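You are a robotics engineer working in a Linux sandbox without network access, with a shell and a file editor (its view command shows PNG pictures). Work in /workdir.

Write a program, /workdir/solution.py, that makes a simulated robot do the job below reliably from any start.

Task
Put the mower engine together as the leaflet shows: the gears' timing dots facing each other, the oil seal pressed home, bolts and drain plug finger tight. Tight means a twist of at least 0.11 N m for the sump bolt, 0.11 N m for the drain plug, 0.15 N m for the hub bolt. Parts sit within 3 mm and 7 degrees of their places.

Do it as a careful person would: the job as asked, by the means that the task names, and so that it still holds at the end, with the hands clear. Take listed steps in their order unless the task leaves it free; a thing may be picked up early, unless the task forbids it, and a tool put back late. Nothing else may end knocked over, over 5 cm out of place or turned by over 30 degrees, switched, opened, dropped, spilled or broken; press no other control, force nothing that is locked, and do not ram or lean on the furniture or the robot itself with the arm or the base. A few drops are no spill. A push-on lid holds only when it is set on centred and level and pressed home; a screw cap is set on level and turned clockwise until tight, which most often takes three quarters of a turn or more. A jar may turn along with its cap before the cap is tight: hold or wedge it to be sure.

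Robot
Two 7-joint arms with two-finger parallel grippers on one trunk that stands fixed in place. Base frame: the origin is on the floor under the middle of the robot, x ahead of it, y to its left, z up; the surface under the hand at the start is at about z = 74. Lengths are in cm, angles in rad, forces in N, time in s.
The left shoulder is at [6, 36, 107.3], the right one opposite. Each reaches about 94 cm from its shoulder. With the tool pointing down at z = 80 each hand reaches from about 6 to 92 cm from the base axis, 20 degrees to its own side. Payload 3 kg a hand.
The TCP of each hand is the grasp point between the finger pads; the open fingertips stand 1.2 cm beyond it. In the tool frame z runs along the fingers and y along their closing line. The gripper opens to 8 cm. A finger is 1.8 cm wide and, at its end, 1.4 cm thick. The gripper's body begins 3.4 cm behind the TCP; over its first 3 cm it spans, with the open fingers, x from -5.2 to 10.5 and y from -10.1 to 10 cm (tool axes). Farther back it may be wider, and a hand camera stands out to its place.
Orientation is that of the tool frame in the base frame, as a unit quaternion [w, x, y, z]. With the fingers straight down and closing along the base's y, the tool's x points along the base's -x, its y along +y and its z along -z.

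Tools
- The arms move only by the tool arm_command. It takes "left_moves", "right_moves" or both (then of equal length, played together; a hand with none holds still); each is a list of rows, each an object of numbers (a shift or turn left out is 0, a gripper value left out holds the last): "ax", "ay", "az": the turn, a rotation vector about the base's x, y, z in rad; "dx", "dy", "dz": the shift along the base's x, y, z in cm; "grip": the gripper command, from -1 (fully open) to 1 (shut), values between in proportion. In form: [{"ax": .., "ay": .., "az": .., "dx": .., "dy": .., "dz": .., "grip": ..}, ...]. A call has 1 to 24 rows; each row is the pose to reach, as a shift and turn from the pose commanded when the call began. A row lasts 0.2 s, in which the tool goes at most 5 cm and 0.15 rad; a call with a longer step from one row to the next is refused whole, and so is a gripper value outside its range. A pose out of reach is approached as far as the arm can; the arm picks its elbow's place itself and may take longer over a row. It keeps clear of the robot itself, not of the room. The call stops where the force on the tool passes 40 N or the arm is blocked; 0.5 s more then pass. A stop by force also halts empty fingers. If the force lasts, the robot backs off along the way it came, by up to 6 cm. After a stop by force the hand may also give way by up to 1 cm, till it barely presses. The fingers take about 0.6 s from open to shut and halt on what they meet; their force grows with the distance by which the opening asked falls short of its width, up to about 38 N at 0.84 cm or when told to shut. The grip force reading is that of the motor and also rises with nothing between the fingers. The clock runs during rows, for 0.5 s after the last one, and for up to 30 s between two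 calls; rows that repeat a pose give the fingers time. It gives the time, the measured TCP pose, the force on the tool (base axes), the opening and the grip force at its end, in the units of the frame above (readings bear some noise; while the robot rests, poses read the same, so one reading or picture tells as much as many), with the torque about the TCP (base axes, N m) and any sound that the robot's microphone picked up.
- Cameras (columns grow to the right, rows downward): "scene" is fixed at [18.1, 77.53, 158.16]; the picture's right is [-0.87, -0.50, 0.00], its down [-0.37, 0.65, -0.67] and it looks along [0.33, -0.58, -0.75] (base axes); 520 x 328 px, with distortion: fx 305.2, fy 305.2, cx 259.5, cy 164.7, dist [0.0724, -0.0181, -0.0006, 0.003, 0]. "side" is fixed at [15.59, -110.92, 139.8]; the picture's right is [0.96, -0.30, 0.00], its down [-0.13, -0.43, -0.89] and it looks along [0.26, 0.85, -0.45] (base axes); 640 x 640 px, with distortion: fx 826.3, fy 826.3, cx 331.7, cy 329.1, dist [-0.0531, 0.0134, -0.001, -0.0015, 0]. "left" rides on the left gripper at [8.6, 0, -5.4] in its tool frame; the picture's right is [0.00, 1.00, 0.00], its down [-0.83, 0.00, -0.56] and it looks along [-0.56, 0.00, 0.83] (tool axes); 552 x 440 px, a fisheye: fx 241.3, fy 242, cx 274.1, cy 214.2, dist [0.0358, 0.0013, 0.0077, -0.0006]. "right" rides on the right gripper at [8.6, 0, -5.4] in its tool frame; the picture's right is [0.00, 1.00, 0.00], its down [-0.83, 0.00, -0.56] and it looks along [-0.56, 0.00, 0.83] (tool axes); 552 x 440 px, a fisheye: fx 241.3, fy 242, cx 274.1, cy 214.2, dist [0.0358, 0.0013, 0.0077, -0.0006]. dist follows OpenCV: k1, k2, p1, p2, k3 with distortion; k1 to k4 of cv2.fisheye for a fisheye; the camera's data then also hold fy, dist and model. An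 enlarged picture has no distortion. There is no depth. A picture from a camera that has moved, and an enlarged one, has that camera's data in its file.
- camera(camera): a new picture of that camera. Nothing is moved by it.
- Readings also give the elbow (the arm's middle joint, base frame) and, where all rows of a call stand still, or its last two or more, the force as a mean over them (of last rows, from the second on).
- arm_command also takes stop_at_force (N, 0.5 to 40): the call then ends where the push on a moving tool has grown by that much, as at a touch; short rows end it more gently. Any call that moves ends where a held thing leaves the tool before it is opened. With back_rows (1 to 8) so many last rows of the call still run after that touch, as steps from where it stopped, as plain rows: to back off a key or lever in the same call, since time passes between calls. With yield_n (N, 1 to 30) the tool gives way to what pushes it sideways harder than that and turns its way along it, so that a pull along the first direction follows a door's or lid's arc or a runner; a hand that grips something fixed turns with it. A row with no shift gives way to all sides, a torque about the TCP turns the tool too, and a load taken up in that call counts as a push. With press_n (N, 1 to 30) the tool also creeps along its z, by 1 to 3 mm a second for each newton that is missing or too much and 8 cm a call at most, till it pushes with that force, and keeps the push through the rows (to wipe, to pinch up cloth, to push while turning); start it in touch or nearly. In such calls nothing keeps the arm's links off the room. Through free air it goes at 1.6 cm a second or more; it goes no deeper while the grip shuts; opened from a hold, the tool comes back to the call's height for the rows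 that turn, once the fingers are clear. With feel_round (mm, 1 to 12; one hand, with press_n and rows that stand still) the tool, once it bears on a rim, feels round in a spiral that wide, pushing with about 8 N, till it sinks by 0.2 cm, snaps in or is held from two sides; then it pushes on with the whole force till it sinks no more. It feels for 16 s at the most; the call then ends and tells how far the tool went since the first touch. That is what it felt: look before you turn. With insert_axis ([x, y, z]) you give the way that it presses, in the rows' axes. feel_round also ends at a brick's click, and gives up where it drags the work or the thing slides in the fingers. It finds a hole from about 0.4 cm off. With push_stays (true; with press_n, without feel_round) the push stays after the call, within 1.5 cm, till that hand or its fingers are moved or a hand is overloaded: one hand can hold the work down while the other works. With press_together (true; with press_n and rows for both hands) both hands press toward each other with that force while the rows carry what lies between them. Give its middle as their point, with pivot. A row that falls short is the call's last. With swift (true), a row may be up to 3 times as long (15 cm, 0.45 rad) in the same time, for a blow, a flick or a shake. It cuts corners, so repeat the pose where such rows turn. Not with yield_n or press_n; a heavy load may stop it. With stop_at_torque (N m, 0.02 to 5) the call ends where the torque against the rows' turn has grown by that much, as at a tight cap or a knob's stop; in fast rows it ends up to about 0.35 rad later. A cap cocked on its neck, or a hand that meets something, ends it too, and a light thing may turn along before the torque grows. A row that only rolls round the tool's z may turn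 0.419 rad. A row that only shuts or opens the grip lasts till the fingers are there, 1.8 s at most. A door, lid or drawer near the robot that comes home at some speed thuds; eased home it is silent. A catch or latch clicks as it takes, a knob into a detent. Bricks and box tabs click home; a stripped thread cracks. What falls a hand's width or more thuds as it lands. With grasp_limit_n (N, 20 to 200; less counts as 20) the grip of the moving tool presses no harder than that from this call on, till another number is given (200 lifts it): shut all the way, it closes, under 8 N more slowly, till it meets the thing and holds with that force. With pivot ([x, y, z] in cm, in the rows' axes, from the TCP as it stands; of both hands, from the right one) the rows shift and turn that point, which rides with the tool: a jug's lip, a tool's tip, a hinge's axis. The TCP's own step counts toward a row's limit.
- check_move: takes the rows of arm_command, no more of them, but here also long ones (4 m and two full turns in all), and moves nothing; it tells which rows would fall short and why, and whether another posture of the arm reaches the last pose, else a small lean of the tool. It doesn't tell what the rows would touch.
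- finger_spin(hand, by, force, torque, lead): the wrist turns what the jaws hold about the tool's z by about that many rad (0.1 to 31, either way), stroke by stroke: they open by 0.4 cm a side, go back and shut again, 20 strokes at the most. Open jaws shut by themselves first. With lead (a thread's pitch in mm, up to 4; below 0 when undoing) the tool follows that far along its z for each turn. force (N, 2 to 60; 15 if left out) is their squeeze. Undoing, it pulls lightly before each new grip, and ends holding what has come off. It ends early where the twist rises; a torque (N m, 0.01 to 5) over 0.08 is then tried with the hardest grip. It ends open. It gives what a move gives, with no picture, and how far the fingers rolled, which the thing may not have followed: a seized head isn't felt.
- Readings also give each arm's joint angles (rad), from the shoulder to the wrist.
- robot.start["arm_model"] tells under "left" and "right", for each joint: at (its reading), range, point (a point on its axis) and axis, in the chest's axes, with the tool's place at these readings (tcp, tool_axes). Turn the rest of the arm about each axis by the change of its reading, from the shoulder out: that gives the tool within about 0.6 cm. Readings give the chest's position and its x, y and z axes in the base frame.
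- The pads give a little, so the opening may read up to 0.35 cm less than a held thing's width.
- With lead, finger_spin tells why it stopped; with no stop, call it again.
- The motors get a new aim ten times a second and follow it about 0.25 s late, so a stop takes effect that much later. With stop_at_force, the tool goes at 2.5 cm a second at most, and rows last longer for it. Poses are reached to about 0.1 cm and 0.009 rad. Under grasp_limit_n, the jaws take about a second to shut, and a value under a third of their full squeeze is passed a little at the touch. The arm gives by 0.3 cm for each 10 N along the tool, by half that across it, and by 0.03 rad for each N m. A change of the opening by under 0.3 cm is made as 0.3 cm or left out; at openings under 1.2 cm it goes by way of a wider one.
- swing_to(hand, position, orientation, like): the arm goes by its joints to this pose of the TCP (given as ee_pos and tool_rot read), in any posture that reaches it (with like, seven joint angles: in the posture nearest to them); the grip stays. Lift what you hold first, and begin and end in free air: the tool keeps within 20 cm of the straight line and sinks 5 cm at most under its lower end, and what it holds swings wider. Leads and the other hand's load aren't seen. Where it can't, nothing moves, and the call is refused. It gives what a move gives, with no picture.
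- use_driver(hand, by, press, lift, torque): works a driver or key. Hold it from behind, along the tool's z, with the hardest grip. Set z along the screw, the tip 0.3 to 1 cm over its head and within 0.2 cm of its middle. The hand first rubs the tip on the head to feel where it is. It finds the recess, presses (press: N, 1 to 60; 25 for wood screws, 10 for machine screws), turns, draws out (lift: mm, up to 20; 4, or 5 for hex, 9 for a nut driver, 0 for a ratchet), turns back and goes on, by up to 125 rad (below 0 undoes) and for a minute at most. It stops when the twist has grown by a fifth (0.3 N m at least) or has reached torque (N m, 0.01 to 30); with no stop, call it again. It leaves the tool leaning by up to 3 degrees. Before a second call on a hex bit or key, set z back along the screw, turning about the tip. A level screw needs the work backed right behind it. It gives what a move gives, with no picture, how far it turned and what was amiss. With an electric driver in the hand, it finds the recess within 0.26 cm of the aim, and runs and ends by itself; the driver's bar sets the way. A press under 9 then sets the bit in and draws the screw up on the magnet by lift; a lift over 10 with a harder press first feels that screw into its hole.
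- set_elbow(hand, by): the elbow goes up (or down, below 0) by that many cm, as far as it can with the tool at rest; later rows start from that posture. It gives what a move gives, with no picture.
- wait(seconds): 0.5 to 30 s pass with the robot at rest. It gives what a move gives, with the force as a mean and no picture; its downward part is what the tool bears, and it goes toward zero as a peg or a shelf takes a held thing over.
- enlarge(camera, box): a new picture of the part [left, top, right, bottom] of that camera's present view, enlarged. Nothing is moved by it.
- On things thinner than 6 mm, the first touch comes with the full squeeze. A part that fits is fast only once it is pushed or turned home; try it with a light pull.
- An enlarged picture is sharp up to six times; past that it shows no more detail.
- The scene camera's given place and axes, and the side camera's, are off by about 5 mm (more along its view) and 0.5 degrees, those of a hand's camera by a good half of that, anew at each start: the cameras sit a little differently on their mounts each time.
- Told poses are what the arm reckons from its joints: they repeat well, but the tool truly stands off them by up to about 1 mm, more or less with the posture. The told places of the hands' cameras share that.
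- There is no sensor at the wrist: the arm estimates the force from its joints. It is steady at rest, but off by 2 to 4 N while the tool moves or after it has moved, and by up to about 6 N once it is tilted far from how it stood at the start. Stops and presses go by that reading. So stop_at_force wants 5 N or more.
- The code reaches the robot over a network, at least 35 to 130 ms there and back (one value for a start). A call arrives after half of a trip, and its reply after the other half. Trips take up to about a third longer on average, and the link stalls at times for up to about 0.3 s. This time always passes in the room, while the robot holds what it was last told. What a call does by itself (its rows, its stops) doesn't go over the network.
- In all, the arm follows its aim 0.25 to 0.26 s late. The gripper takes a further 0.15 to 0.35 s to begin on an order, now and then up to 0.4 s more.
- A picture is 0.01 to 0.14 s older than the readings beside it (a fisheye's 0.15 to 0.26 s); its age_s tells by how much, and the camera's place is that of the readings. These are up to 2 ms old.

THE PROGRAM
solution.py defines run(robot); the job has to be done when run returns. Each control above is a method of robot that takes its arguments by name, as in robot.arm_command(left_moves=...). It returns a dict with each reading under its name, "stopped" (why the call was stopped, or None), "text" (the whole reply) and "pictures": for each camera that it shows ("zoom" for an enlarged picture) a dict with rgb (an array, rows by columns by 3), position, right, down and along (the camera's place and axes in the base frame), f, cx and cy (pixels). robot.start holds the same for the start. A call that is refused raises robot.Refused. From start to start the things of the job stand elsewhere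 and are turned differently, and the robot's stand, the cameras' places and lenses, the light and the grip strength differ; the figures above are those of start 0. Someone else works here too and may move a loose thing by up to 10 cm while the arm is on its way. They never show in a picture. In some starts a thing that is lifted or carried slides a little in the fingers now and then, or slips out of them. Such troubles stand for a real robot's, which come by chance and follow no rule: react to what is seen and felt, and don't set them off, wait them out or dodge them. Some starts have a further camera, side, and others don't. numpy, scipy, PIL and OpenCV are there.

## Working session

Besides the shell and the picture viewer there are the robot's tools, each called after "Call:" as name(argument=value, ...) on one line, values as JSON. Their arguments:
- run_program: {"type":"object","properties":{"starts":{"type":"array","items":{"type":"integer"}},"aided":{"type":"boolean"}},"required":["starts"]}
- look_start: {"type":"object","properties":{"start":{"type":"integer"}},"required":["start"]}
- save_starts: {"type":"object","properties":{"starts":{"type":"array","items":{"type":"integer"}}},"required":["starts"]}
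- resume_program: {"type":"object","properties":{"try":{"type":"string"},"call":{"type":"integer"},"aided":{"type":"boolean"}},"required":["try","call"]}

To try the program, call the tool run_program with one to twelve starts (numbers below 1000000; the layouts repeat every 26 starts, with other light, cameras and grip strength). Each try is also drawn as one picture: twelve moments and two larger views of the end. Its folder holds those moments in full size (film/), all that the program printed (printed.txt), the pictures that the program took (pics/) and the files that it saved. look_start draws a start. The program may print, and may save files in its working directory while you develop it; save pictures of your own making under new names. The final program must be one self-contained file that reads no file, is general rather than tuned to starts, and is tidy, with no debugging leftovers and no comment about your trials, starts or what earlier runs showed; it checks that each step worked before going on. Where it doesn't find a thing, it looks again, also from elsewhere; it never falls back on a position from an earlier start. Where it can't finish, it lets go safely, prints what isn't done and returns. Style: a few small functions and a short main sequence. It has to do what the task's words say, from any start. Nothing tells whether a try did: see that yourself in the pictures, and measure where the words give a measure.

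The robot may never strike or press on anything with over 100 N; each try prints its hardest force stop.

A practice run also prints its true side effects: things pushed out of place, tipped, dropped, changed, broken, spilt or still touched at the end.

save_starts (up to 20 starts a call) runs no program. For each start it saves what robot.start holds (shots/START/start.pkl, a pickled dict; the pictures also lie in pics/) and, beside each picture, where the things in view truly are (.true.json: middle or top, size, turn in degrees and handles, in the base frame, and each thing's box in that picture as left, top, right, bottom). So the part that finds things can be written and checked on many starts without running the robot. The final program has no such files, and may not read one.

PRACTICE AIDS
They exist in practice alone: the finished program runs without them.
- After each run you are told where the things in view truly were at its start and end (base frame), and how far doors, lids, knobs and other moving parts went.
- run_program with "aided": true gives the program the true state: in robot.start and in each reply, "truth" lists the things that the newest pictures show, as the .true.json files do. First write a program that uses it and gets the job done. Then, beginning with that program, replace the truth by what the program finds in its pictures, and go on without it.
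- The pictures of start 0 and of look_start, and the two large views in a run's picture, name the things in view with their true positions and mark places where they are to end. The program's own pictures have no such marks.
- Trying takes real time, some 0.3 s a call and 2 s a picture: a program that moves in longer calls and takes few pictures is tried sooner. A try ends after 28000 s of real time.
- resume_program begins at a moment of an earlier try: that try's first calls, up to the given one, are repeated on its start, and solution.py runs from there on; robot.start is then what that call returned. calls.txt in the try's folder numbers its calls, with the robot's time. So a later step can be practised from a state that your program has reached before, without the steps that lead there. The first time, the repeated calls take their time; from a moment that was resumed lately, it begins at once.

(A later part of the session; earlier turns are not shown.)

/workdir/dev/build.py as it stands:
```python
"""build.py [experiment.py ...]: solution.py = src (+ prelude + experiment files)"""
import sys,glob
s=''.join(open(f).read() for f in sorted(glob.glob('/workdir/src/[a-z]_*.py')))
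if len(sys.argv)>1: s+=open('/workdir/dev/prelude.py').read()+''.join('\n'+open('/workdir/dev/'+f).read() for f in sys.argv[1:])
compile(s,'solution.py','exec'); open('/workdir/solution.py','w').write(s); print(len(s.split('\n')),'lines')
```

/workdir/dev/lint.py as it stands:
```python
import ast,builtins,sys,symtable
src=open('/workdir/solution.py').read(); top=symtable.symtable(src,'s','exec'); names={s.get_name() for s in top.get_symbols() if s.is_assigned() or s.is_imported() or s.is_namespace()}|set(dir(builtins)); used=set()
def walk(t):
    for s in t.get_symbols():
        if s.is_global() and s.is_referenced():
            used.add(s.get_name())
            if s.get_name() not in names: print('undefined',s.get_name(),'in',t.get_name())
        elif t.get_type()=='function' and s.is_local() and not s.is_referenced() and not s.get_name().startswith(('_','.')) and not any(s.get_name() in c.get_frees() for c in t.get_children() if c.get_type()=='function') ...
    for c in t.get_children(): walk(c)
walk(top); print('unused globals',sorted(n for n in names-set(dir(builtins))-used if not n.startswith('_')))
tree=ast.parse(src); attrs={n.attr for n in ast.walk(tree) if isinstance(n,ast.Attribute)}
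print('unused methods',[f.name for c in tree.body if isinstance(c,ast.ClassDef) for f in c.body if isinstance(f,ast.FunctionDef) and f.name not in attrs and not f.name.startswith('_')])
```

```bash
cd /workdir && python3 dev/build.py && python3 dev/lint.py; head -40 solution.py; awk 'length>130' solution.py | wc -l; grep -n "open(\|pickle\|print(" solution.py
```

```text
2418 lines
unused spacing in outlines
unused y0 in box
unused y1 in box
unused width in hexagon
unused at in hexagon
unused points in distance
unused points in bare
unused owner in bare
unused lid in skin
unused grown in wall
unused radius in ears
unused high in ears
unused bore in ears
unused opening in fingers
unused steps in fingers
unused margin in outlined
unused frame in outlined
unused xx in edge_maps
unused xy in edge_maps
unused yy in edge_maps
unused across in edge_maps
unused now in misses
unused elbow in balls
unused wrist in balls
unused across in balls
unused thing in put_down
unused tilt in put_down
unused now in righting_tilts
unused kinds in loose
unused kind in fitted
unused self in unfastened
unused self in seats
unused but in screens
unused feet in floor
unused self in releases
unused eyes in fetches
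unused crowd in plan_upright
unused spots in room
unused middle in leanings
unused joints in waypoints
unused margin in waypoints
unused points in station
unused points in peek
unused eye in peek
unused mass in spot_case
unused opening in pad_offset
unused middle in calibrate
unused screens in halo
unused reach in fill_colour
unused frames in misfit
unused points in clearance
unused screens in explain
unused margin in explain
unused point in near
unused odd in find_rest
unused seats in fetch
unused readings in run
unused globals ['run']
unused methods []
"""Assemble the mower engine in the order of its leaflet.

Every part is a small model made of upright prisms. The models are fitted to the edges in the hand
cameras' pictures, and the same prisms keep the hands clear of the bench. Lengths are in cm.
"""
import collections
import contextlib
import functools
import itertools
import math

import cv2
import numpy as np
from scipy.spatial.transform import Rotation

inv = np.linalg.inv
norm = np.linalg.norm
rad = math.radians
X, Y, Z = np.eye(3)
LEANS = np.linspace(0, math.pi, 361)


# ------------------------------------------------------------------------------------- geometry

def turn(vector):
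    return Rotation.from_rotvec(vector).as_matrix()


def pose(place=(0, 0, 0), axes=np.eye(3)):
    frame = np.eye(4)
    frame[:3, :3], frame[:3, 3] = axes, place
    return frame


def flat(x, y, z=0., yaw=0.):
    return pose((x, y, z), turn(yaw * Z))


def shifted(frame, shift):
    return pose(frame[:3, 3] + shift, frame[:3, :3])
4
2371:            print(f'Trouble: {trouble}.')
2413:        print('Done: the engine is together.')
2415:        print(f'Not done: {", ".join(to_do)} ({trouble}).')
```

```bash
cd /workdir && cp -r src dev/src_061 && python3 dev/build.py && cp solution.py dev/solution_061.py && md5sum solution.py
```

```text
2418 lines
00701463de2f95f1fa97980c5cb2b4e9  solution.py
```

Call:
run_program(starts=[196,197,198,199,200,201,202])

```text
start 196: the program ran to its end; ended at 2809 s after 1309 calls; force stops 0; side effects: none; picture: runs/061_start196/film.png
truly, at the start (base frame, cm): crank gear middle [65.6, -2.5, 75.1], turned 10.0 degrees; camshaft middle [74.0, 14.9, 78.0], turned -7.0 degrees; governor gear middle [72.4, -17.0, 75.1], turned -168.0 degrees; governor spool middle [72.0, 23.3, 74.7], turned 47.0 degrees; oil strainer middle [50.6, -50.5, 75.5], turned 45.0 degrees; thrust washer middle [39.5, -38.5, 75.5], turned -90.0 degrees; dowel pin middle [44.9, -25.3, 75.8], turned -154.0 degrees; dowel pin middle [38.2, -56.6, 75.2], turned -106.0 degrees; sump gasket middle [61.1, -43.8, 75.3], turned -90.0 degrees; sump cover middle [48.8, 6.7, 76.6], turned -32.0 degrees; drive pulley middle [69.9, 5.4, 74.9], turned -91.0 degrees; drive hub middle [89.5, 13.5, 75.6], turned 40.0 degrees; oil seal middle [75.5, -10.8, 74.4], turned 52.0 degrees; sump bolt middle [38.0, -27.5, 74.6], turned 133.0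 degrees; sump bolt middle [60.9, -56.4, 74.7], turned 127.0 degrees; sump bolt middle [37.3, -16.4, 74.7], turned 176.0 degrees
truly, at the end (base frame, cm): crank gear middle [53.0, -17.2, 82.1], turned -91.0 degrees; camshaft middle [53.0, -11.8, 80.4], turned -89.0 degrees; governor gear middle [48.0, -13.1, 82.1], turned 19.0 degrees; governor spool middle [48.0, -13.1, 83.8], turned 136.0 degrees; oil strainer middle [47.6, -19.6, 81.3], turned -90.0 degrees; thrust washer middle [53.0, -17.2, 83.3], turned 135.0 degrees; dowel pin middle [52.1, -6.1, 82.0], turned 41.0 degrees; dowel pin middle [51.1, -23.5, 82.0], turned 134.0 degrees; sump gasket middle [51.4, -14.8, 82.1], turned -90.0 degrees; sump cover middle [51.4, -14.8, 84.8], turned -90.0 degrees; drive pulley middle [53.0, -17.2, 88.8], turned -106.0 degrees; drive hub middle [53.0, -17.2, 91.3], turned -69.0 degrees; oil seal middle [53.0, -17.2, 87.3], turned 31.0 degrees; sump bolt middle [46.7, -9.3, 83.6], turned 112.0 degrees; sump bolt middle [57.3, -22.0, 83.6], turned -79.0 degrees; sump bolt middle [57.5, -8.2, 83.6], turned 19.0 degrees
Trouble: the hub is not in sight.
Done: the engine is together.

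start 197: the program ran to its end; ended at 3667 s after 1727 calls; force stops 0; side effects: none; picture: runs/061_start197/film.png
truly, at the start (base frame, cm): crank gear middle [67.1, 61.0, 75.1], turned 150.0 degrees; camshaft middle [61.6, 48.8, 78.0], turned 45.0 degrees; governor gear middle [59.9, 35.5, 75.1], turned -62.0 degrees; governor spool middle [72.0, 39.1, 74.7], turned -138.0 degrees; oil strainer middle [71.0, 0.9, 75.5], turned -168.0 degrees; thrust washer middle [39.5, -8.5, 75.5], turned -90.0 degrees; dowel pin middle [39.8, 15.8, 75.2], turned 157.0 degrees; dowel pin middle [46.6, -2.7, 75.2], turned 10.0 degrees; sump gasket middle [61.1, -13.8, 75.3], turned -90.0 degrees; sump cover middle [41.7, 40.4, 76.6], turned -48.0 degrees; drive pulley middle [82.1, 54.4, 74.9], turned 24.0 degrees; drive hub middle [70.8, 20.2, 75.6], turned 118.0 degrees; oil seal middle [42.5, -2.9, 74.4], turned 179.0 degrees; sump bolt middle [48.0, -31.8, 74.7], turned 51.0 degrees; sump bolt middle [35.8, -0.9, 74.6], turned 124.0 degrees; sump bolt middle [64.4, 3.5, 74.6], turned -160.0 degrees
truly, at the end (base frame, cm): crank gear middle [53.0, 12.8, 82.1], turned -91.0 degrees; camshaft middle [53.0, 18.2, 80.4], turned -89.0 degrees; governor gear middle [48.0, 16.9, 82.1], turned 86.0 degrees; governor spool middle [48.0, 16.9, 83.8], turned 173.0 degrees; thrust washer middle [53.0, 12.8, 83.3], turned 55.0 degrees; dowel pin middle [51.0, 6.5, 82.0], turned -141.0 degrees; dowel pin middle [52.1, 23.9, 82.0], turned -109.0 degrees; sump gasket middle [51.4, 15.2, 82.1], turned -90.0 degrees; sump cover middle [51.4, 15.2, 84.8], turned -90.0 degrees; drive pulley middle [53.0, 12.8, 88.8], turned 89.0 degrees; drive hub middle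 [53.0, 12.8, 91.3], turned -60.0 degrees; oil seal middle [53.0, 12.9, 87.3], turned -38.0 degrees; sump bolt middle [44.9, 7.9, 83.6], turned 112.0 degrees; sump bolt middle [57.3, 8.0, 83.6], turned -61.0 degrees; sump bolt middle [46.7, 20.7, 83.6], turned 153.0 degrees; sump bolt middle [57.5, 21.8, 83.6], turned 141.0 degrees
Trouble: the crank gear slipped out.
Trouble: the crank gear is not where it was put.
Trouble: the hub slipped out.
Trouble: the hub bolt slipped out.
Trouble: the hub bolt slipped out.
Done: the engine is together.

start 198: the program ran to its end; ended at 3009 s after 1414 calls; force stops 0; side effects: none; picture: runs/061_start198/film.png
truly, at the start (base frame, cm): crank gear middle [68.7, 42.7, 75.1], turned 80.0 degrees; camshaft middle [83.2, 62.0, 78.0], turned 76.0 degrees; governor gear middle [74.4, 20.1, 75.1], turned -9.0 degrees; governor spool middle [48.8, 33.1, 74.7], turned 126.0 degrees; oil strainer middle [66.2, -26.3, 75.5], turned -171.0 degrees; thrust washer middle [44.5, -3.5, 75.5], turned -90.0 degrees; dowel pin middle [42.5, 27.5, 75.2], turned -111.0 degrees; dowel pin middle [56.1, -22.8, 75.2], turned 78.0 degrees; sump gasket middle [66.1, -8.8, 75.3], turned -90.0 degrees; sump cover middle [48.5, 49.1, 76.6], turned -85.0 degrees; drive pulley middle [78.1, 40.6, 74.9], turned 113.0 degrees; drive hub middle [69.3, 56.5, 75.6], turned -110.0 degrees; oil seal middle [79.4, -9.6, 74.4], turned -158.0 degrees; sump bolt middle [49.5, 3.8, 74.6], turned -11.0 degrees; sump bolt middle [40.1, 1.7, 74.7], turned -154.0 degrees; sump bolt middle [40.6, -14.5, 74.6], turned 136.0 degrees
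truly, at the end (base frame, cm): crank gear middle [58.0, 17.8, 82.1], turned -90.0 degrees; camshaft middle [58.0, 23.2, 80.4], turned -89.0 degrees; governor gear middle [53.0, 21.9, 82.1], turned 177.0 degrees; governor spool middle [53.0, 21.9, 83.8], turned 127.0 degrees; oil strainer middle [52.6, 15.4, 81.3], turned 39.0 degrees; thrust washer middle [58.0, 17.8, 83.3], turned 55.0 degrees; dowel pin middle [56.1, 11.5, 82.0], turned -109.0 degrees; dowel pin middle [57.1, 28.9, 82.0], turned 49.0 degrees; sump gasket middle [56.4, 20.2, 82.1], turned -90.0 degrees; sump cover middle [56.4, 20.2, 84.8], turned -90.0 degrees; drive pulley middle [58.0, 17.8, 88.8], turned 53.0 degrees; drive hub middle [58.0, 17.8, 91.3], turned -140.0 degrees; oil seal middle [58.0, 17.8, 87.3], turned -123.0 degrees; sump bolt middle [51.7, 25.7, 83.6], turned 172.0 degrees; sump bolt middle [62.5, 26.8, 83.6], turned 23.0 degrees; sump bolt middle [50.0, 12.9, 83.6], turned 136.0 degrees
Trouble: the dowel slipped out.
Done: the engine is together.

start 199: the program ran to its end; ended at 2046 s after 932 calls; force stops 0; side effects: en gasket on the floor; en gasket is still touched; picture: runs/061_start199/film.png
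truly, at the start (base frame, cm): crank gear middle [54.8, 38.3, 75.1], turned -34.0 degrees; camshaft middle [79.5, 23.9, 78.0], turned 174.0 degrees; governor gear middle [71.0, 11.9, 75.1], turned -18.0 degrees; governor spool middle [70.1, 40.0, 74.7], turned 37.0 degrees; oil strainer middle [44.9, -16.9, 75.5], turned 119.0 degrees; thrust washer middle [49.5, -28.5, 75.5], turned -90.0 degrees; dowel pin middle [47.3, -23.1, 75.2], turned 128.0 degrees; dowel pin middle [48.9, -10.4, 75.2], turned 46.0 degrees; sump gasket middle [71.1, -33.8, 75.3], turned -90.0 degrees; sump cover middle [56.5, 20.4, 76.6], turned -101.0 degrees; drive pulley middle [80.3, 33.5, 74.9], turned 60.0 degrees; drive hub middle [81.5, 1.5, 75.6], turned -95.0 degrees; oil seal middle [80.9, -9.9, 74.4], turned 154.0 degrees; sump bolt middle [82.3, -20.0, 74.6], turned -82.0 degrees; sump bolt middle [45.8, -45.1, 74.6], turned 67.0 degrees; sump bolt middle [65.8, -13.9, 75.3], turned -1.0 degrees
truly, at the end (base frame, cm): crank gear middle [63.0, -7.2, 82.1], turned -90.0 degrees; camshaft middle [63.0, -1.8, 80.4], turned -89.0 degrees; governor gear middle [58.0, -3.1, 82.1], turned 131.0 degrees; governor spool middle [57.9, -3.1, 83.8], turned 7.0 degrees; oil strainer middle [57.6, -9.6, 81.3], turned 133.0 degrees; thrust washer middle [63.0, -7.2, 83.3], turned -15.0 degrees; dowel pin middle [62.1, 3.9, 82.0], turned 99.0 degrees; dowel pin middle [61.1, -13.5, 82.0], turned 91.0 degrees; sump gasket middle [17.6, -12.0, 5.8], turned -85.0 degrees; sump cover middle [56.5, 20.4, 76.6], turned -101.0 degrees; drive pulley middle [80.3, 33.5, 74.9], turned 60.0 degrees; drive hub middle [81.5, 1.5, 75.6], turned -95.0 degrees; oil seal middle [80.9, -9.9, 74.4],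 turned 154.0 degrees; sump bolt middle [82.3, -20.0, 74.7], turned -82.0 degrees; sump bolt middle [45.8, -45.1, 74.6], turned 67.0 degrees; sump bolt middle [65.8, -14.0, 75.3], turned -60.0 degrees
Trouble: the gasket slipped out.
Trouble: the gasket is not seen in its place.
Trouble: the fingers missed the gasket.
Trouble: the gasket is not where it was pushed.
Trouble: the gasket is not in sight.
Trouble: the gasket is not in sight.
Trouble: the gasket is not in sight.
Trouble: the gasket is not in sight.
Trouble: the gasket is not in sight.
Trouble: the gasket is not in sight.
Not done: gasket, cover, sump bolt, drain plug, seal, pulley, hub, hub bolt (the gasket is not in sight).

start 200: the program ran to its end; ended at 3268 s after 1587 calls; force stops 0; side effects: none; picture: runs/061_start200/film.png
truly, at the start (base frame, cm): crank gear middle [57.4, 50.9, 75.1], turned -52.0 degrees; camshaft middle [67.9, 20.3, 78.0], turned -54.0 degrees; governor gear middle [39.3, 18.5, 75.1], turned -111.0 degrees; governor spool middle [72.0, -0.2, 74.7], turned 170.0 degrees; oil strainer middle [74.4, -8.9, 75.5], turned 44.0 degrees; thrust washer middle [39.5, -18.5, 75.5], turned -90.0 degrees; dowel pin middle [47.1, -10.4, 75.2], turned -48.0 degrees; dowel pin middle [44.2, -42.9, 75.2], turned -101.0 degrees; sump gasket middle [61.1, -23.8, 75.3], turned -90.0 degrees; sump cover middle [43.8, 34.9, 76.6], turned -80.0 degrees; drive pulley middle [78.0, 33.1, 74.9], turned -5.0 degrees; drive hub middle [36.7, 4.0, 75.6], turned -69.0 degrees; oil seal middle [62.1, -17.5, 74.4], turned -54.0 degrees; sump bolt middle [43.2, -26.2, 74.6], turned -170.0 degrees; sump bolt middle [46.5, -14.4, 74.6], turned -61.0 degrees; sump bolt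 middle [36.2, -7.4, 74.6], turned -167.0 degrees
truly, at the end (base frame, cm): crank gear middle [53.0, 2.8, 82.1], turned -89.0 degrees; camshaft middle [53.0, 8.2, 80.4], turned -90.0 degrees; governor gear middle [48.0, 6.9, 82.1], turned -138.0 degrees; governor spool middle [48.0, 6.9, 83.8], turned -39.0 degrees; oil strainer middle [47.6, 0.4, 81.3], turned 59.0 degrees; thrust washer middle [52.9, 2.8, 83.3], turned 131.0 degrees; dowel pin middle [52.1, 13.9, 82.0], turned -22.0 degrees; dowel pin middle [51.1, -3.5, 82.0], turned -143.0 degrees; sump gasket middle [51.4, 5.2, 82.1], turned -90.0 degrees; sump cover middle [51.4, 5.2, 84.8], turned -90.0 degrees; drive pulley middle [53.0, 2.8, 88.8], turned -34.0 degrees; drive hub middle [53.0, 2.8, 91.3], turned 125.0 degrees; oil seal middle [53.0, 2.8, 87.3], turned -17.0 degrees; sump bolt middle [46.7, 10.7, 83.6], turned 110.0 degrees; sump bolt middle [45.0, -2.1, 83.6], turned 139.0 degrees; sump bolt middle [57.5, 11.8, 83.6], turned -97.0 degrees
Trouble: the sump bolt does not go in.
Done: the engine is together.

start 201: the program ran to its end; ended at 4191 s after 2046 calls; force stops 1, the hardest at 41 N; side effects: none; picture: runs/061_start201/film.png
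truly, at the start (base frame, cm): crank gear middle [83.8, 53.5, 75.1], turned 21.0 degrees; camshaft middle [68.6, 60.2, 78.0], turned -18.0 degrees; governor gear middle [80.6, 31.8, 75.1], turned 174.0 degrees; governor spool middle [78.3, 58.6, 74.7], turned -106.0 degrees; oil strainer middle [47.0, 25.1, 75.5], turned 11.0 degrees; thrust washer middle [49.5, 1.5, 75.5], turned -90.0 degrees; dowel pin middle [52.3, 6.8, 75.2], turned -54.0 degrees; dowel pin middle [53.7, -6.1, 75.2], turned 56.0 degrees; sump gasket middle [71.1, -3.8, 75.3], turned -90.0 degrees; sump cover middle [53.6, 53.2, 76.6], turned -93.0 degrees; drive pulley middle [80.7, 65.6, 74.9], turned 178.0 degrees; drive hub middle [75.3, 41.5, 75.6], turned -146.0 degrees; oil seal middle [67.3, -21.0, 74.4], turned -117.0 degrees; sump bolt middle [84.2, 18.1, 74.7], turned 7.0 degrees; sump bolt middle [44.5, 6.5, 74.6], turned 149.0 degrees; sump bolt middle [45.3, -8.3, 74.6], turned 179.0 degrees
truly, at the end (base frame, cm): crank gear middle [63.0, 22.8, 82.1], turned -89.0 degrees; camshaft middle [63.0, 28.2, 80.4], turned -89.0 degrees; governor spool middle [58.0, 26.9, 83.8], turned -61.0 degrees; oil strainer middle [57.6, 20.4, 81.3], turned 56.0 degrees; thrust washer middle [63.0, 22.8, 83.3], turned 30.0 degrees; dowel pin middle [62.1, 33.9, 82.0], turned -60.0 degrees; dowel pin middle [61.1, 16.5, 82.0], turned 53.0 degrees; sump gasket middle [61.4, 25.2, 82.1], turned -90.0 degrees; sump cover middle [61.4, 25.2, 84.8], turned -90.0 degrees; drive pulley middle [80.7, 65.6, 74.9], turned 178.0 degrees; drive hub middle [75.3, 41.5, 75.6], turned -146.0 degrees; oil seal middle [63.0, 22.8, 87.3], turned -22.0 degrees; sump bolt middle [67.5, 31.8, 83.6], turned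 144.0 degrees; sump bolt middle [67.3, 18.0, 83.6], turned -72.0 degrees; sump bolt middle [55.0, 17.9, 83.6], turned -121.0 degrees; sump bolt middle [56.7, 30.7, 83.6], turned 132.0 degrees
Trouble: the sump bolt is not where it was pushed.
Trouble: the seal slipped out.
Trouble: the seal slipped out.
Trouble: the seal does not snap in.
Trouble: the seal does not snap in.
Trouble: the seal does not snap in.
Trouble: the seal does not snap in.
Trouble: the seal does not snap in.
Trouble: the seal does not snap in.
Trouble: the seal does not snap in.
Trouble: the seal does not snap in.
Trouble: the seal does not snap in.
Trouble: the seal does not snap in.
Not done: seal, pulley, hub, hub bolt (the seal does not snap in).

start 202: the program ran to its end; ended at 3224 s after 1488 calls; force stops 0; side effects: none; picture: runs/061_start202/film.png
truly, at the start (base frame, cm): crank gear middle [89.8, 27.5, 75.1], turned -103.0 degrees; camshaft middle [65.4, 11.7, 78.0], turned 36.0 degrees; governor gear middle [77.1, 21.7, 75.1], turned -3.0 degrees; governor spool middle [75.7, 7.8, 74.7], turned -85.0 degrees; oil strainer middle [43.3, -1.2, 75.5], turned -58.0 degrees; thrust washer middle [44.5, -23.5, 75.5], turned -90.0 degrees; dowel pin middle [48.6, 1.7, 75.8], turned -135.0 degrees; dowel pin middle [66.9, -15.0, 75.2], turned 72.0 degrees; sump gasket middle [66.1, -28.8, 75.3], turned -90.0 degrees; sump cover middle [56.6, 36.6, 76.6], turned -109.0 degrees; drive pulley middle [53.8, 16.6, 74.9], turned 34.0 degrees; drive hub middle [75.3, -8.2, 75.6], turned 12.0 degrees; oil seal middle [42.3, -44.3, 74.4], turned 178.0 degrees; sump bolt middle [71.8, 0.5, 74.7], turned -96.0 degrees; sump bolt middle [44.3, -15.5, 74.6], turned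 -72.0 degrees; sump bolt middle [53.4, -20.2, 74.6], turned 121.0 degrees
truly, at the end (base frame, cm): crank gear middle [58.0, -2.2, 82.1], turned -89.0 degrees; camshaft middle [58.0, 3.2, 80.4], turned -89.0 degrees; governor gear middle [53.0, 1.9, 82.1], turned -4.0 degrees; oil strainer middle [52.6, -4.6, 81.3], turned -42.0 degrees; thrust washer middle [58.0, -2.2, 83.3], turned 0.0 degrees; dowel pin middle [56.0, -8.5, 82.0], turned -59.0 degrees; dowel pin middle [57.1, 8.9, 82.0], turned 104.0 degrees; sump gasket middle [56.4, 0.2, 82.1], turned -90.0 degrees; sump cover middle [56.4, 0.2, 84.8], turned -90.0 degrees; drive pulley middle [58.0, -2.2, 88.8], turned 62.0 degrees; drive hub middle [58.0, -2.2, 91.3], turned -32.0 degrees; oil seal middle [58.0, -2.2, 87.3], turned -143.0 degrees; sump bolt middle [50.0, -7.1, 83.6], turned 178.0 degrees; sump bolt middle [62.5, 6.8, 83.6], turned 5.0 degrees; sump bolt middle [51.7, 5.7, 83.6], turned 101.0 degrees; sump bolt middle [62.3, -7.0, 83.6], turned -87.0 degrees
Trouble: the hand met something on its way down.
Trouble: the crank gear sits 0.3 cm too high.
Trouble: the fingers did not get down to the sump bolt.
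Done: the engine is together.
```

```bash
cd /workdir; cat dev/pk.py; ls runs/061_start201 | head; cat runs/061_start201/printed.txt; sed -n '1,3p' runs/061_start201/calls.txt | cut -c1-300; grep -n -i "snap\|stop\|left the" runs/061_start201/calls.txt | cut -c1-200 | tail -40
```

```text
"""pk.py RUN list|N N N ...: list the pictures of a run with their calls, or show some"""
import sys,glob,json,cv2,numpy as np
d='/workdir/runs/'+sys.argv[1]
calls=[l.split() for l in open(d+'/calls.txt')]
shots=[c for c in calls if c[3] in('camera','enlarge')]
files=sorted((f for f in glob.glob(d+'/pics/*.png') if not f.split('/')[-1].startswith('000_')),key=lambda f:int(f.split('/')[-1].split('_')[0]))
if sys.argv[2]=='list':
    for k,(f,c) in enumerate(zip(files,shots)):
        if int(sys.argv[3])<=k<=int(sys.argv[4]):
            j=json.load(open(f[:-3]+'json')); p,a=np.array(j['position']),np.array(j['along'])
            print(k,'c'+c[0],'t'+c[1],'eye',np.round(p).astype(int).tolist(),'at',np.round(p+a*(76-p[2])/a[2])[:2].astype(int).tolist())
else:
    ims=[]
    for k in map(int,sys.argv[2:]):
        im=cv2.resize(cv2.imread(files[k]),(420,420)); cv2.putText(im,f'{k} c{shots[k][0]} t{shots[k][1]}',(3,16),0,.55,(0,255,255),2); ims.append(im)
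    while len(ims)%3: ims.append(0*ims[0])
    cv2.imwrite('/tmp/m.png',np.vstack([np.hstack(ims[i:i+3]) for i in range(0,len(ims),3)])); print(len(files),len(shots))
calls.txt
film
film.png
pics
printed.txt
solution.py
Trouble: the sump bolt is not where it was pushed.
Trouble: the seal slipped out.
Trouble: the seal slipped out.
Trouble: the seal does not snap in.
Trouble: the seal does not snap in.
Trouble: the seal does not snap in.
Trouble: the seal does not snap in.
Trouble: the seal does not snap in.
Trouble: the seal does not snap in.
Trouble: the seal does not snap in.
Trouble: the seal does not snap in.
Trouble: the seal does not snap in.
Trouble: the seal does not snap in.
Not done: seal, pulley, hub, hub bolt (the seal does not snap in).
1 0.1 s camera
2 0.1 s camera
3 5.5 s swing_to
```

View /workdir/runs/061_start201/film.png

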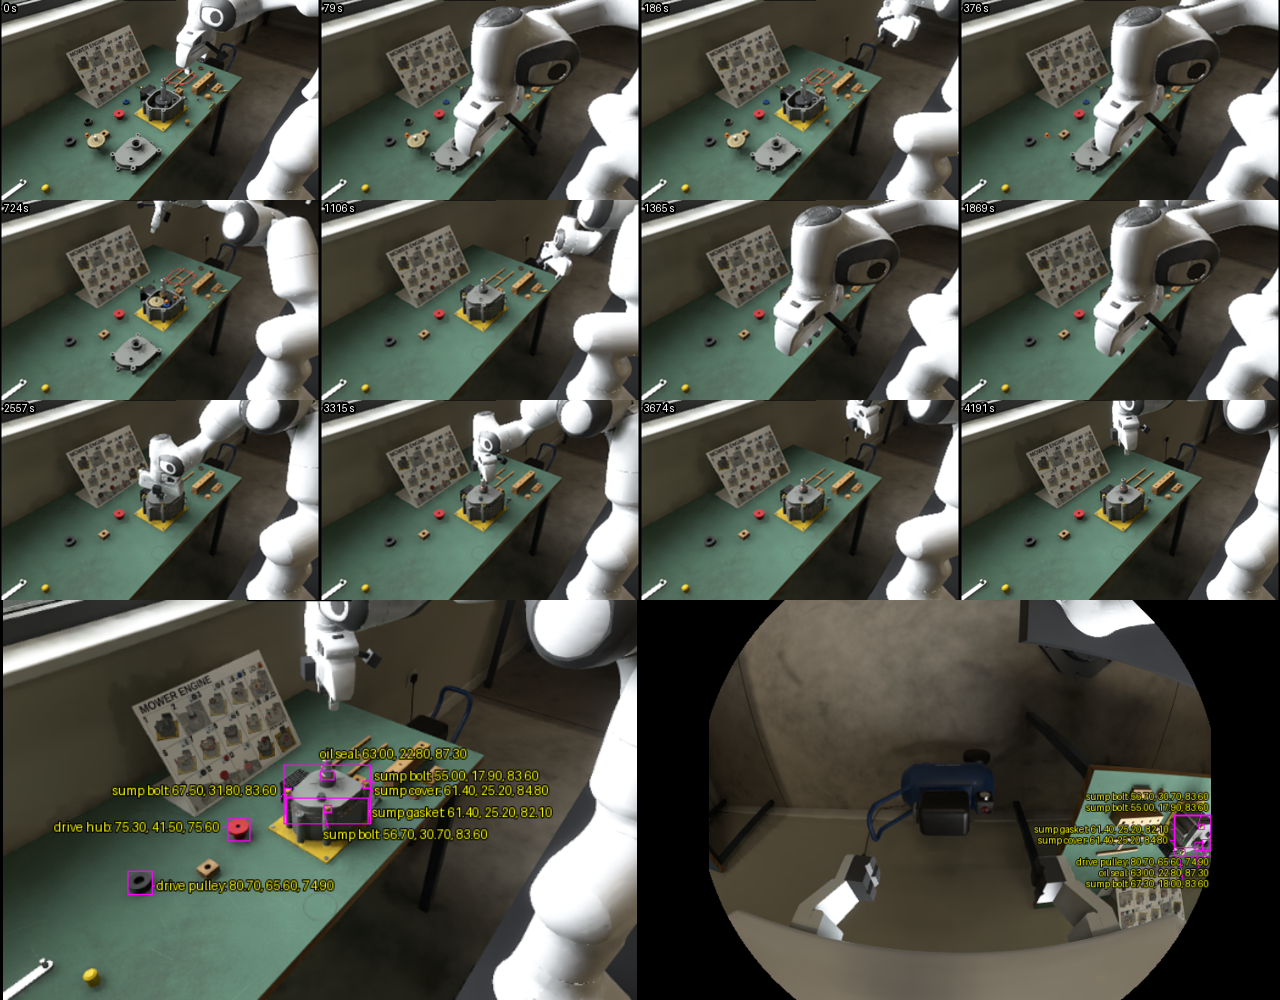

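```bash
cd /workdir; nproc; grep -h -i "snap" runs/05*/log.txt | cut -c1-260 | head -24
```

```text
2
   1578 t3485 arm_c r 12x[0.0, 0.0, 0.0, 0.0, 0.0, 0.0] {'press_n': 15, 'yield_n': 2, 'insert_axis': [0, 0, -1]} -> [0.05, 0.02, 15.05] side -90 tilt 0.2 F[-0.6, -1.9, 13.6] M[0.5, -0.29, -0.08] o2.58 g1.0 w23 heard: snap
   1198 t2541 arm_c r 12x[0.0, 0.0, 0.0, 0.0, 0.0, 0.0] {'press_n': 15, 'yield_n': 2, 'insert_axis': [0, 0, -1]} -> [0.06, -0.03, 14.94] side 145 tilt 0.5 F[0.0, 3.3, 14.9] M[-0.34, -0.02, -0.06] o2.62 g0.1 w25 heard: snap
   1229 t2526 arm_c l 12x[0.0, 0.0, 0.0, 0.0, 0.0, 0.0] {'press_n': 15, 'yield_n': 2, 'insert_axis': [0, 0, -1]} -> [0.12, 0.02, 14.97] side 120 tilt 0.0 F[1.1, -1.4, 14.1] M[0.07, 0.22, 0.04] o2.63 g0.1 w25 heard: snap
   1301 t2679 arm_c l 12x[0.0, 0.0, 0.0, 0.0, 0.0, 0.0] {'press_n': 30, 'yield_n': 2, 'insert_axis': [0, 0, -1]} -> [-0.06, -0.14, 14.99] side -140 tilt 0.1 F[-1.2, 3.7, 28.8] M[-0.17, 0.0, 0.06] o2.66 g0.6 w21 heard: snap
   1177 t2454 arm_c r 12x[0.0, 0.0, 0.0, 0.0, 0.0, 0.0] {'press_n': 30, 'yield_n': 2, 'insert_axis': [0, 0, -1]} -> [0.11, 0.01, 15.02] side -95 tilt 0.4 F[-1.7, -2.3, 30.0] M[0.0, 0.19, 0.17] o2.67 g0.9 w27 heard: snap
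   1150 t2376 arm_c r 12x[0.0, 0.0, 0.0, 0.0, 0.0, 0.0] {'press_n': 30, 'yield_n': 2, 'insert_axis': [0, 0, -1]} -> [0.01, -0.01, 15.0] side 145 tilt 0.4 F[-3.5, 3.1, 29.7] M[-0.4, -0.1, 0.06] o2.63 g0.3 w22 heard: snap
   1497 t3353 arm_c r 12x[0.0, 0.0, 0.0, 0.0, 0.0, 0.0] {'press_n': 30, 'yield_n': 2, 'insert_axis': [0, 0, -1]} -> [0.04, -0.1, 14.98] side 5 tilt 0.3 F[-4.2, -0.8, 31.0] M[0.19, -0.38, -0.05] o2.57 g0.4 w20 heard: snap
   1650 t3707 arm_c r 22x[0.02, 0.06, -4.96, 0.0, 0.0, 0.0] {'stop_at_force': 10} -> [0.02, 0.11, 15.04] side -90 tilt 0.3 F[0.7, 2.9, 0.2] M[-0.21, 0.19, 0.03] o2.81 g0.0 w7 heard: snap stopped in row 20 (right hand): the force on the tool changed by as much 
   1666 t3654 arm_c r 12x[0.0, 0.0, 0.0, 0.0, 0.0, 0.0] {'press_n': 30, 'yield_n': 2, 'insert_axis': [0, 0, -1]} -> [-0.04, 0.14, 14.96] side -95 tilt 0.2 F[-0.5, 0.0, 29.6] M[-0.03, -0.01, 0.11] o2.66 g0.3 w19 heard: snap
```

```bash
cd /workdir && python3 dev/pk.py 061_start201 list 0 1000 | awk '{split($3,a,"t"); if (a[2]>2450 && a[2]<3150) print}'; for d in runs/061_start*; do echo $d $(stat -c %y $d/solution.py | cut -c12-19) $(stat -c %y $d/film.png | cut -c12-19) $(ls -tr $d/pics | head -1) $(stat -c %y $d/pics/$(ls -tr $d/pics | head -1) | cut -c12-19); done
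```

```text
245 c1123 t2456.3 eye [60, 20, 95] at [60, 33]
246 c1124 t2456.4 eye [60, 20, 95] at [60, 33]
247 c1125 t2456.5 eye [60, 20, 95] at [60, 33]
248 c1131 t2464.0 eye [60, 20, 96] at [60, 34]
249 c1132 t2464.1 eye [60, 20, 96] at [60, 34]
250 c1136 t2470.8 eye [62, 20, 96] at [59, 34]
251 c1137 t2470.8 eye [62, 20, 96] at [59, 34]
252 c1157 t2502.4 eye [56, 21, 95] at [62, 33]
253 c1158 t2502.4 eye [56, 21, 95] at [62, 33]
254 c1178 t2538.2 eye [56, 21, 95] at [62, 33]
255 c1179 t2538.2 eye [56, 21, 95] at [62, 33]
256 c1199 t2571.1 eye [56, 21, 95] at [62, 32]
257 c1200 t2571.2 eye [56, 21, 95] at [62, 32]
258 c1220 t2605.1 eye [56, 21, 95] at [62, 32]
259 c1221 t2605.1 eye [56, 21, 95] at [62, 32]
260 c1241 t2637.0 eye [56, 21, 95] at [62, 32]
261 c1242 t2637.1 eye [56, 21, 95] at [62, 32]
262 c1268 t2682.0 eye [56, 21, 95] at [62, 32]
263 c1269 t2682.0 eye [56, 21, 95] at [62, 32]
264 c1313 t2762.3 eye [56, 21, 95] at [62, 32]
265 c1314 t2762.4 eye [56, 21, 95] at [62, 32]
266 c1358 t2843.0 eye [56, 21, 95] at [62, 32]
267 c1359 t2843.1 eye [56, 21, 95] at [62, 32]
268 c1389 t2897.5 eye [56, 21, 95] at [62, 32]
269 c1390 t2897.6 eye [56, 21, 95] at [62, 32]
270 c1395 t2909.9 eye [63, -24, 117] at [66, -23]
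271 c1397 t2912.2 eye [63, -24, 96] at [65, -23]
272 c1400 t2916.7 eye [63, -23, 88] at [64, -23]
273 c1415 t2951.9 eye [48, -16, 115] at [48, -2]
274 c1417 t2954.5 eye [79, -17, 115] at [72, -5]
275 c1419 t2957.4 eye [76, 12, 115] at [64, 5]
276 c1421 t2961.7 eye [49, 13, 115] at [49, 27]
277 c1425 t2969.7 eye [71, 30, 106] at [60, 12]
278 c1429 t2974.7 eye [57, 34, 106] at [57, 13]
279 c1433 t2980.2 eye [53, 20, 108] at [59, 10]
280 c1437 t2986.3 eye [67, 16, 108] at [77, 22]
281 c1440 t2991.2 eye [49, 45, 115] at [61, 52]
282 c1442 t2995.3 eye [80, 43, 115] at [80, 29]
283 c1444 t2997.1 eye [76, 68, 115] at [76, 54]
284 c1446 t3000.0 eye [50, 70, 115] at [50, 56]
285 c1449 t3013.8 eye [49, 4, 106] at [49, -16]
286 c1453 t3019.6 eye [68, -7, 108] at [59, -13]
287 c1459 t3035.4 eye [57, 4, 96] at [58, 3]
288 c1462 t3039.7 eye [57, 4, 89] at [58, 3]
289 c1475 t3070.3 eye [44, -14, 113] at [66, -1]
290 c1477 t3073.7 eye [81, -22, 113] at [68, 0]
291 c1480 t3080.1 eye [80, 20, 115] at [73, 8]
292 c1482 t3082.4 eye [50, 14, 115] at [50, 0]
293 c1485 t3087.3 eye [67, 34, 108] at [67, 22]
294 c1489 t3092.3 eye [53, 30, 106] at [64, 12]
295 c1493 t3097.7 eye [57, 16, 108] at [67, 11]
296 c1497 t3103.9 eye [71, 20, 108] at [76, 30]
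297 c1500 t3108.1 eye [48, 42, 115] at [55, 54]
298 c1502 t3111.9 eye [77, 42, 115] at [77, 28]
299 c1504 t3115.2 eye [79, 73, 115] at [67, 66]
300 c1506 t3117.8 eye [51, 69, 115] at [44, 57]
301 c1509 t3131.2 eye [49, -1, 108] at [39, 5]
302 c1513 t3137.7 eye [49, 5, 108] at [39, 11]
303 c1517 t3143.3 eye [71, 5, 108] at [60, 5]
runs/061_start196 12:24:55 00:00:00 997_zoom.png 00:00:00
runs/061_start197 12:24:41 00:00:00 973_zoom.png 00:00:00
runs/061_start198 12:24:41 00:00:00 988_zoom.png 00:00:00
runs/061_start199 12:24:56 00:00:00 992_zoom.png 00:00:00
runs/061_start200 12:24:56 00:00:00 983_zoom.png 00:00:00
runs/061_start201 12:24:41 00:00:00 990_zoom.png 00:00:00
runs/061_start202 12:24:41 00:00:00 980_zoom.png 00:00:00
```

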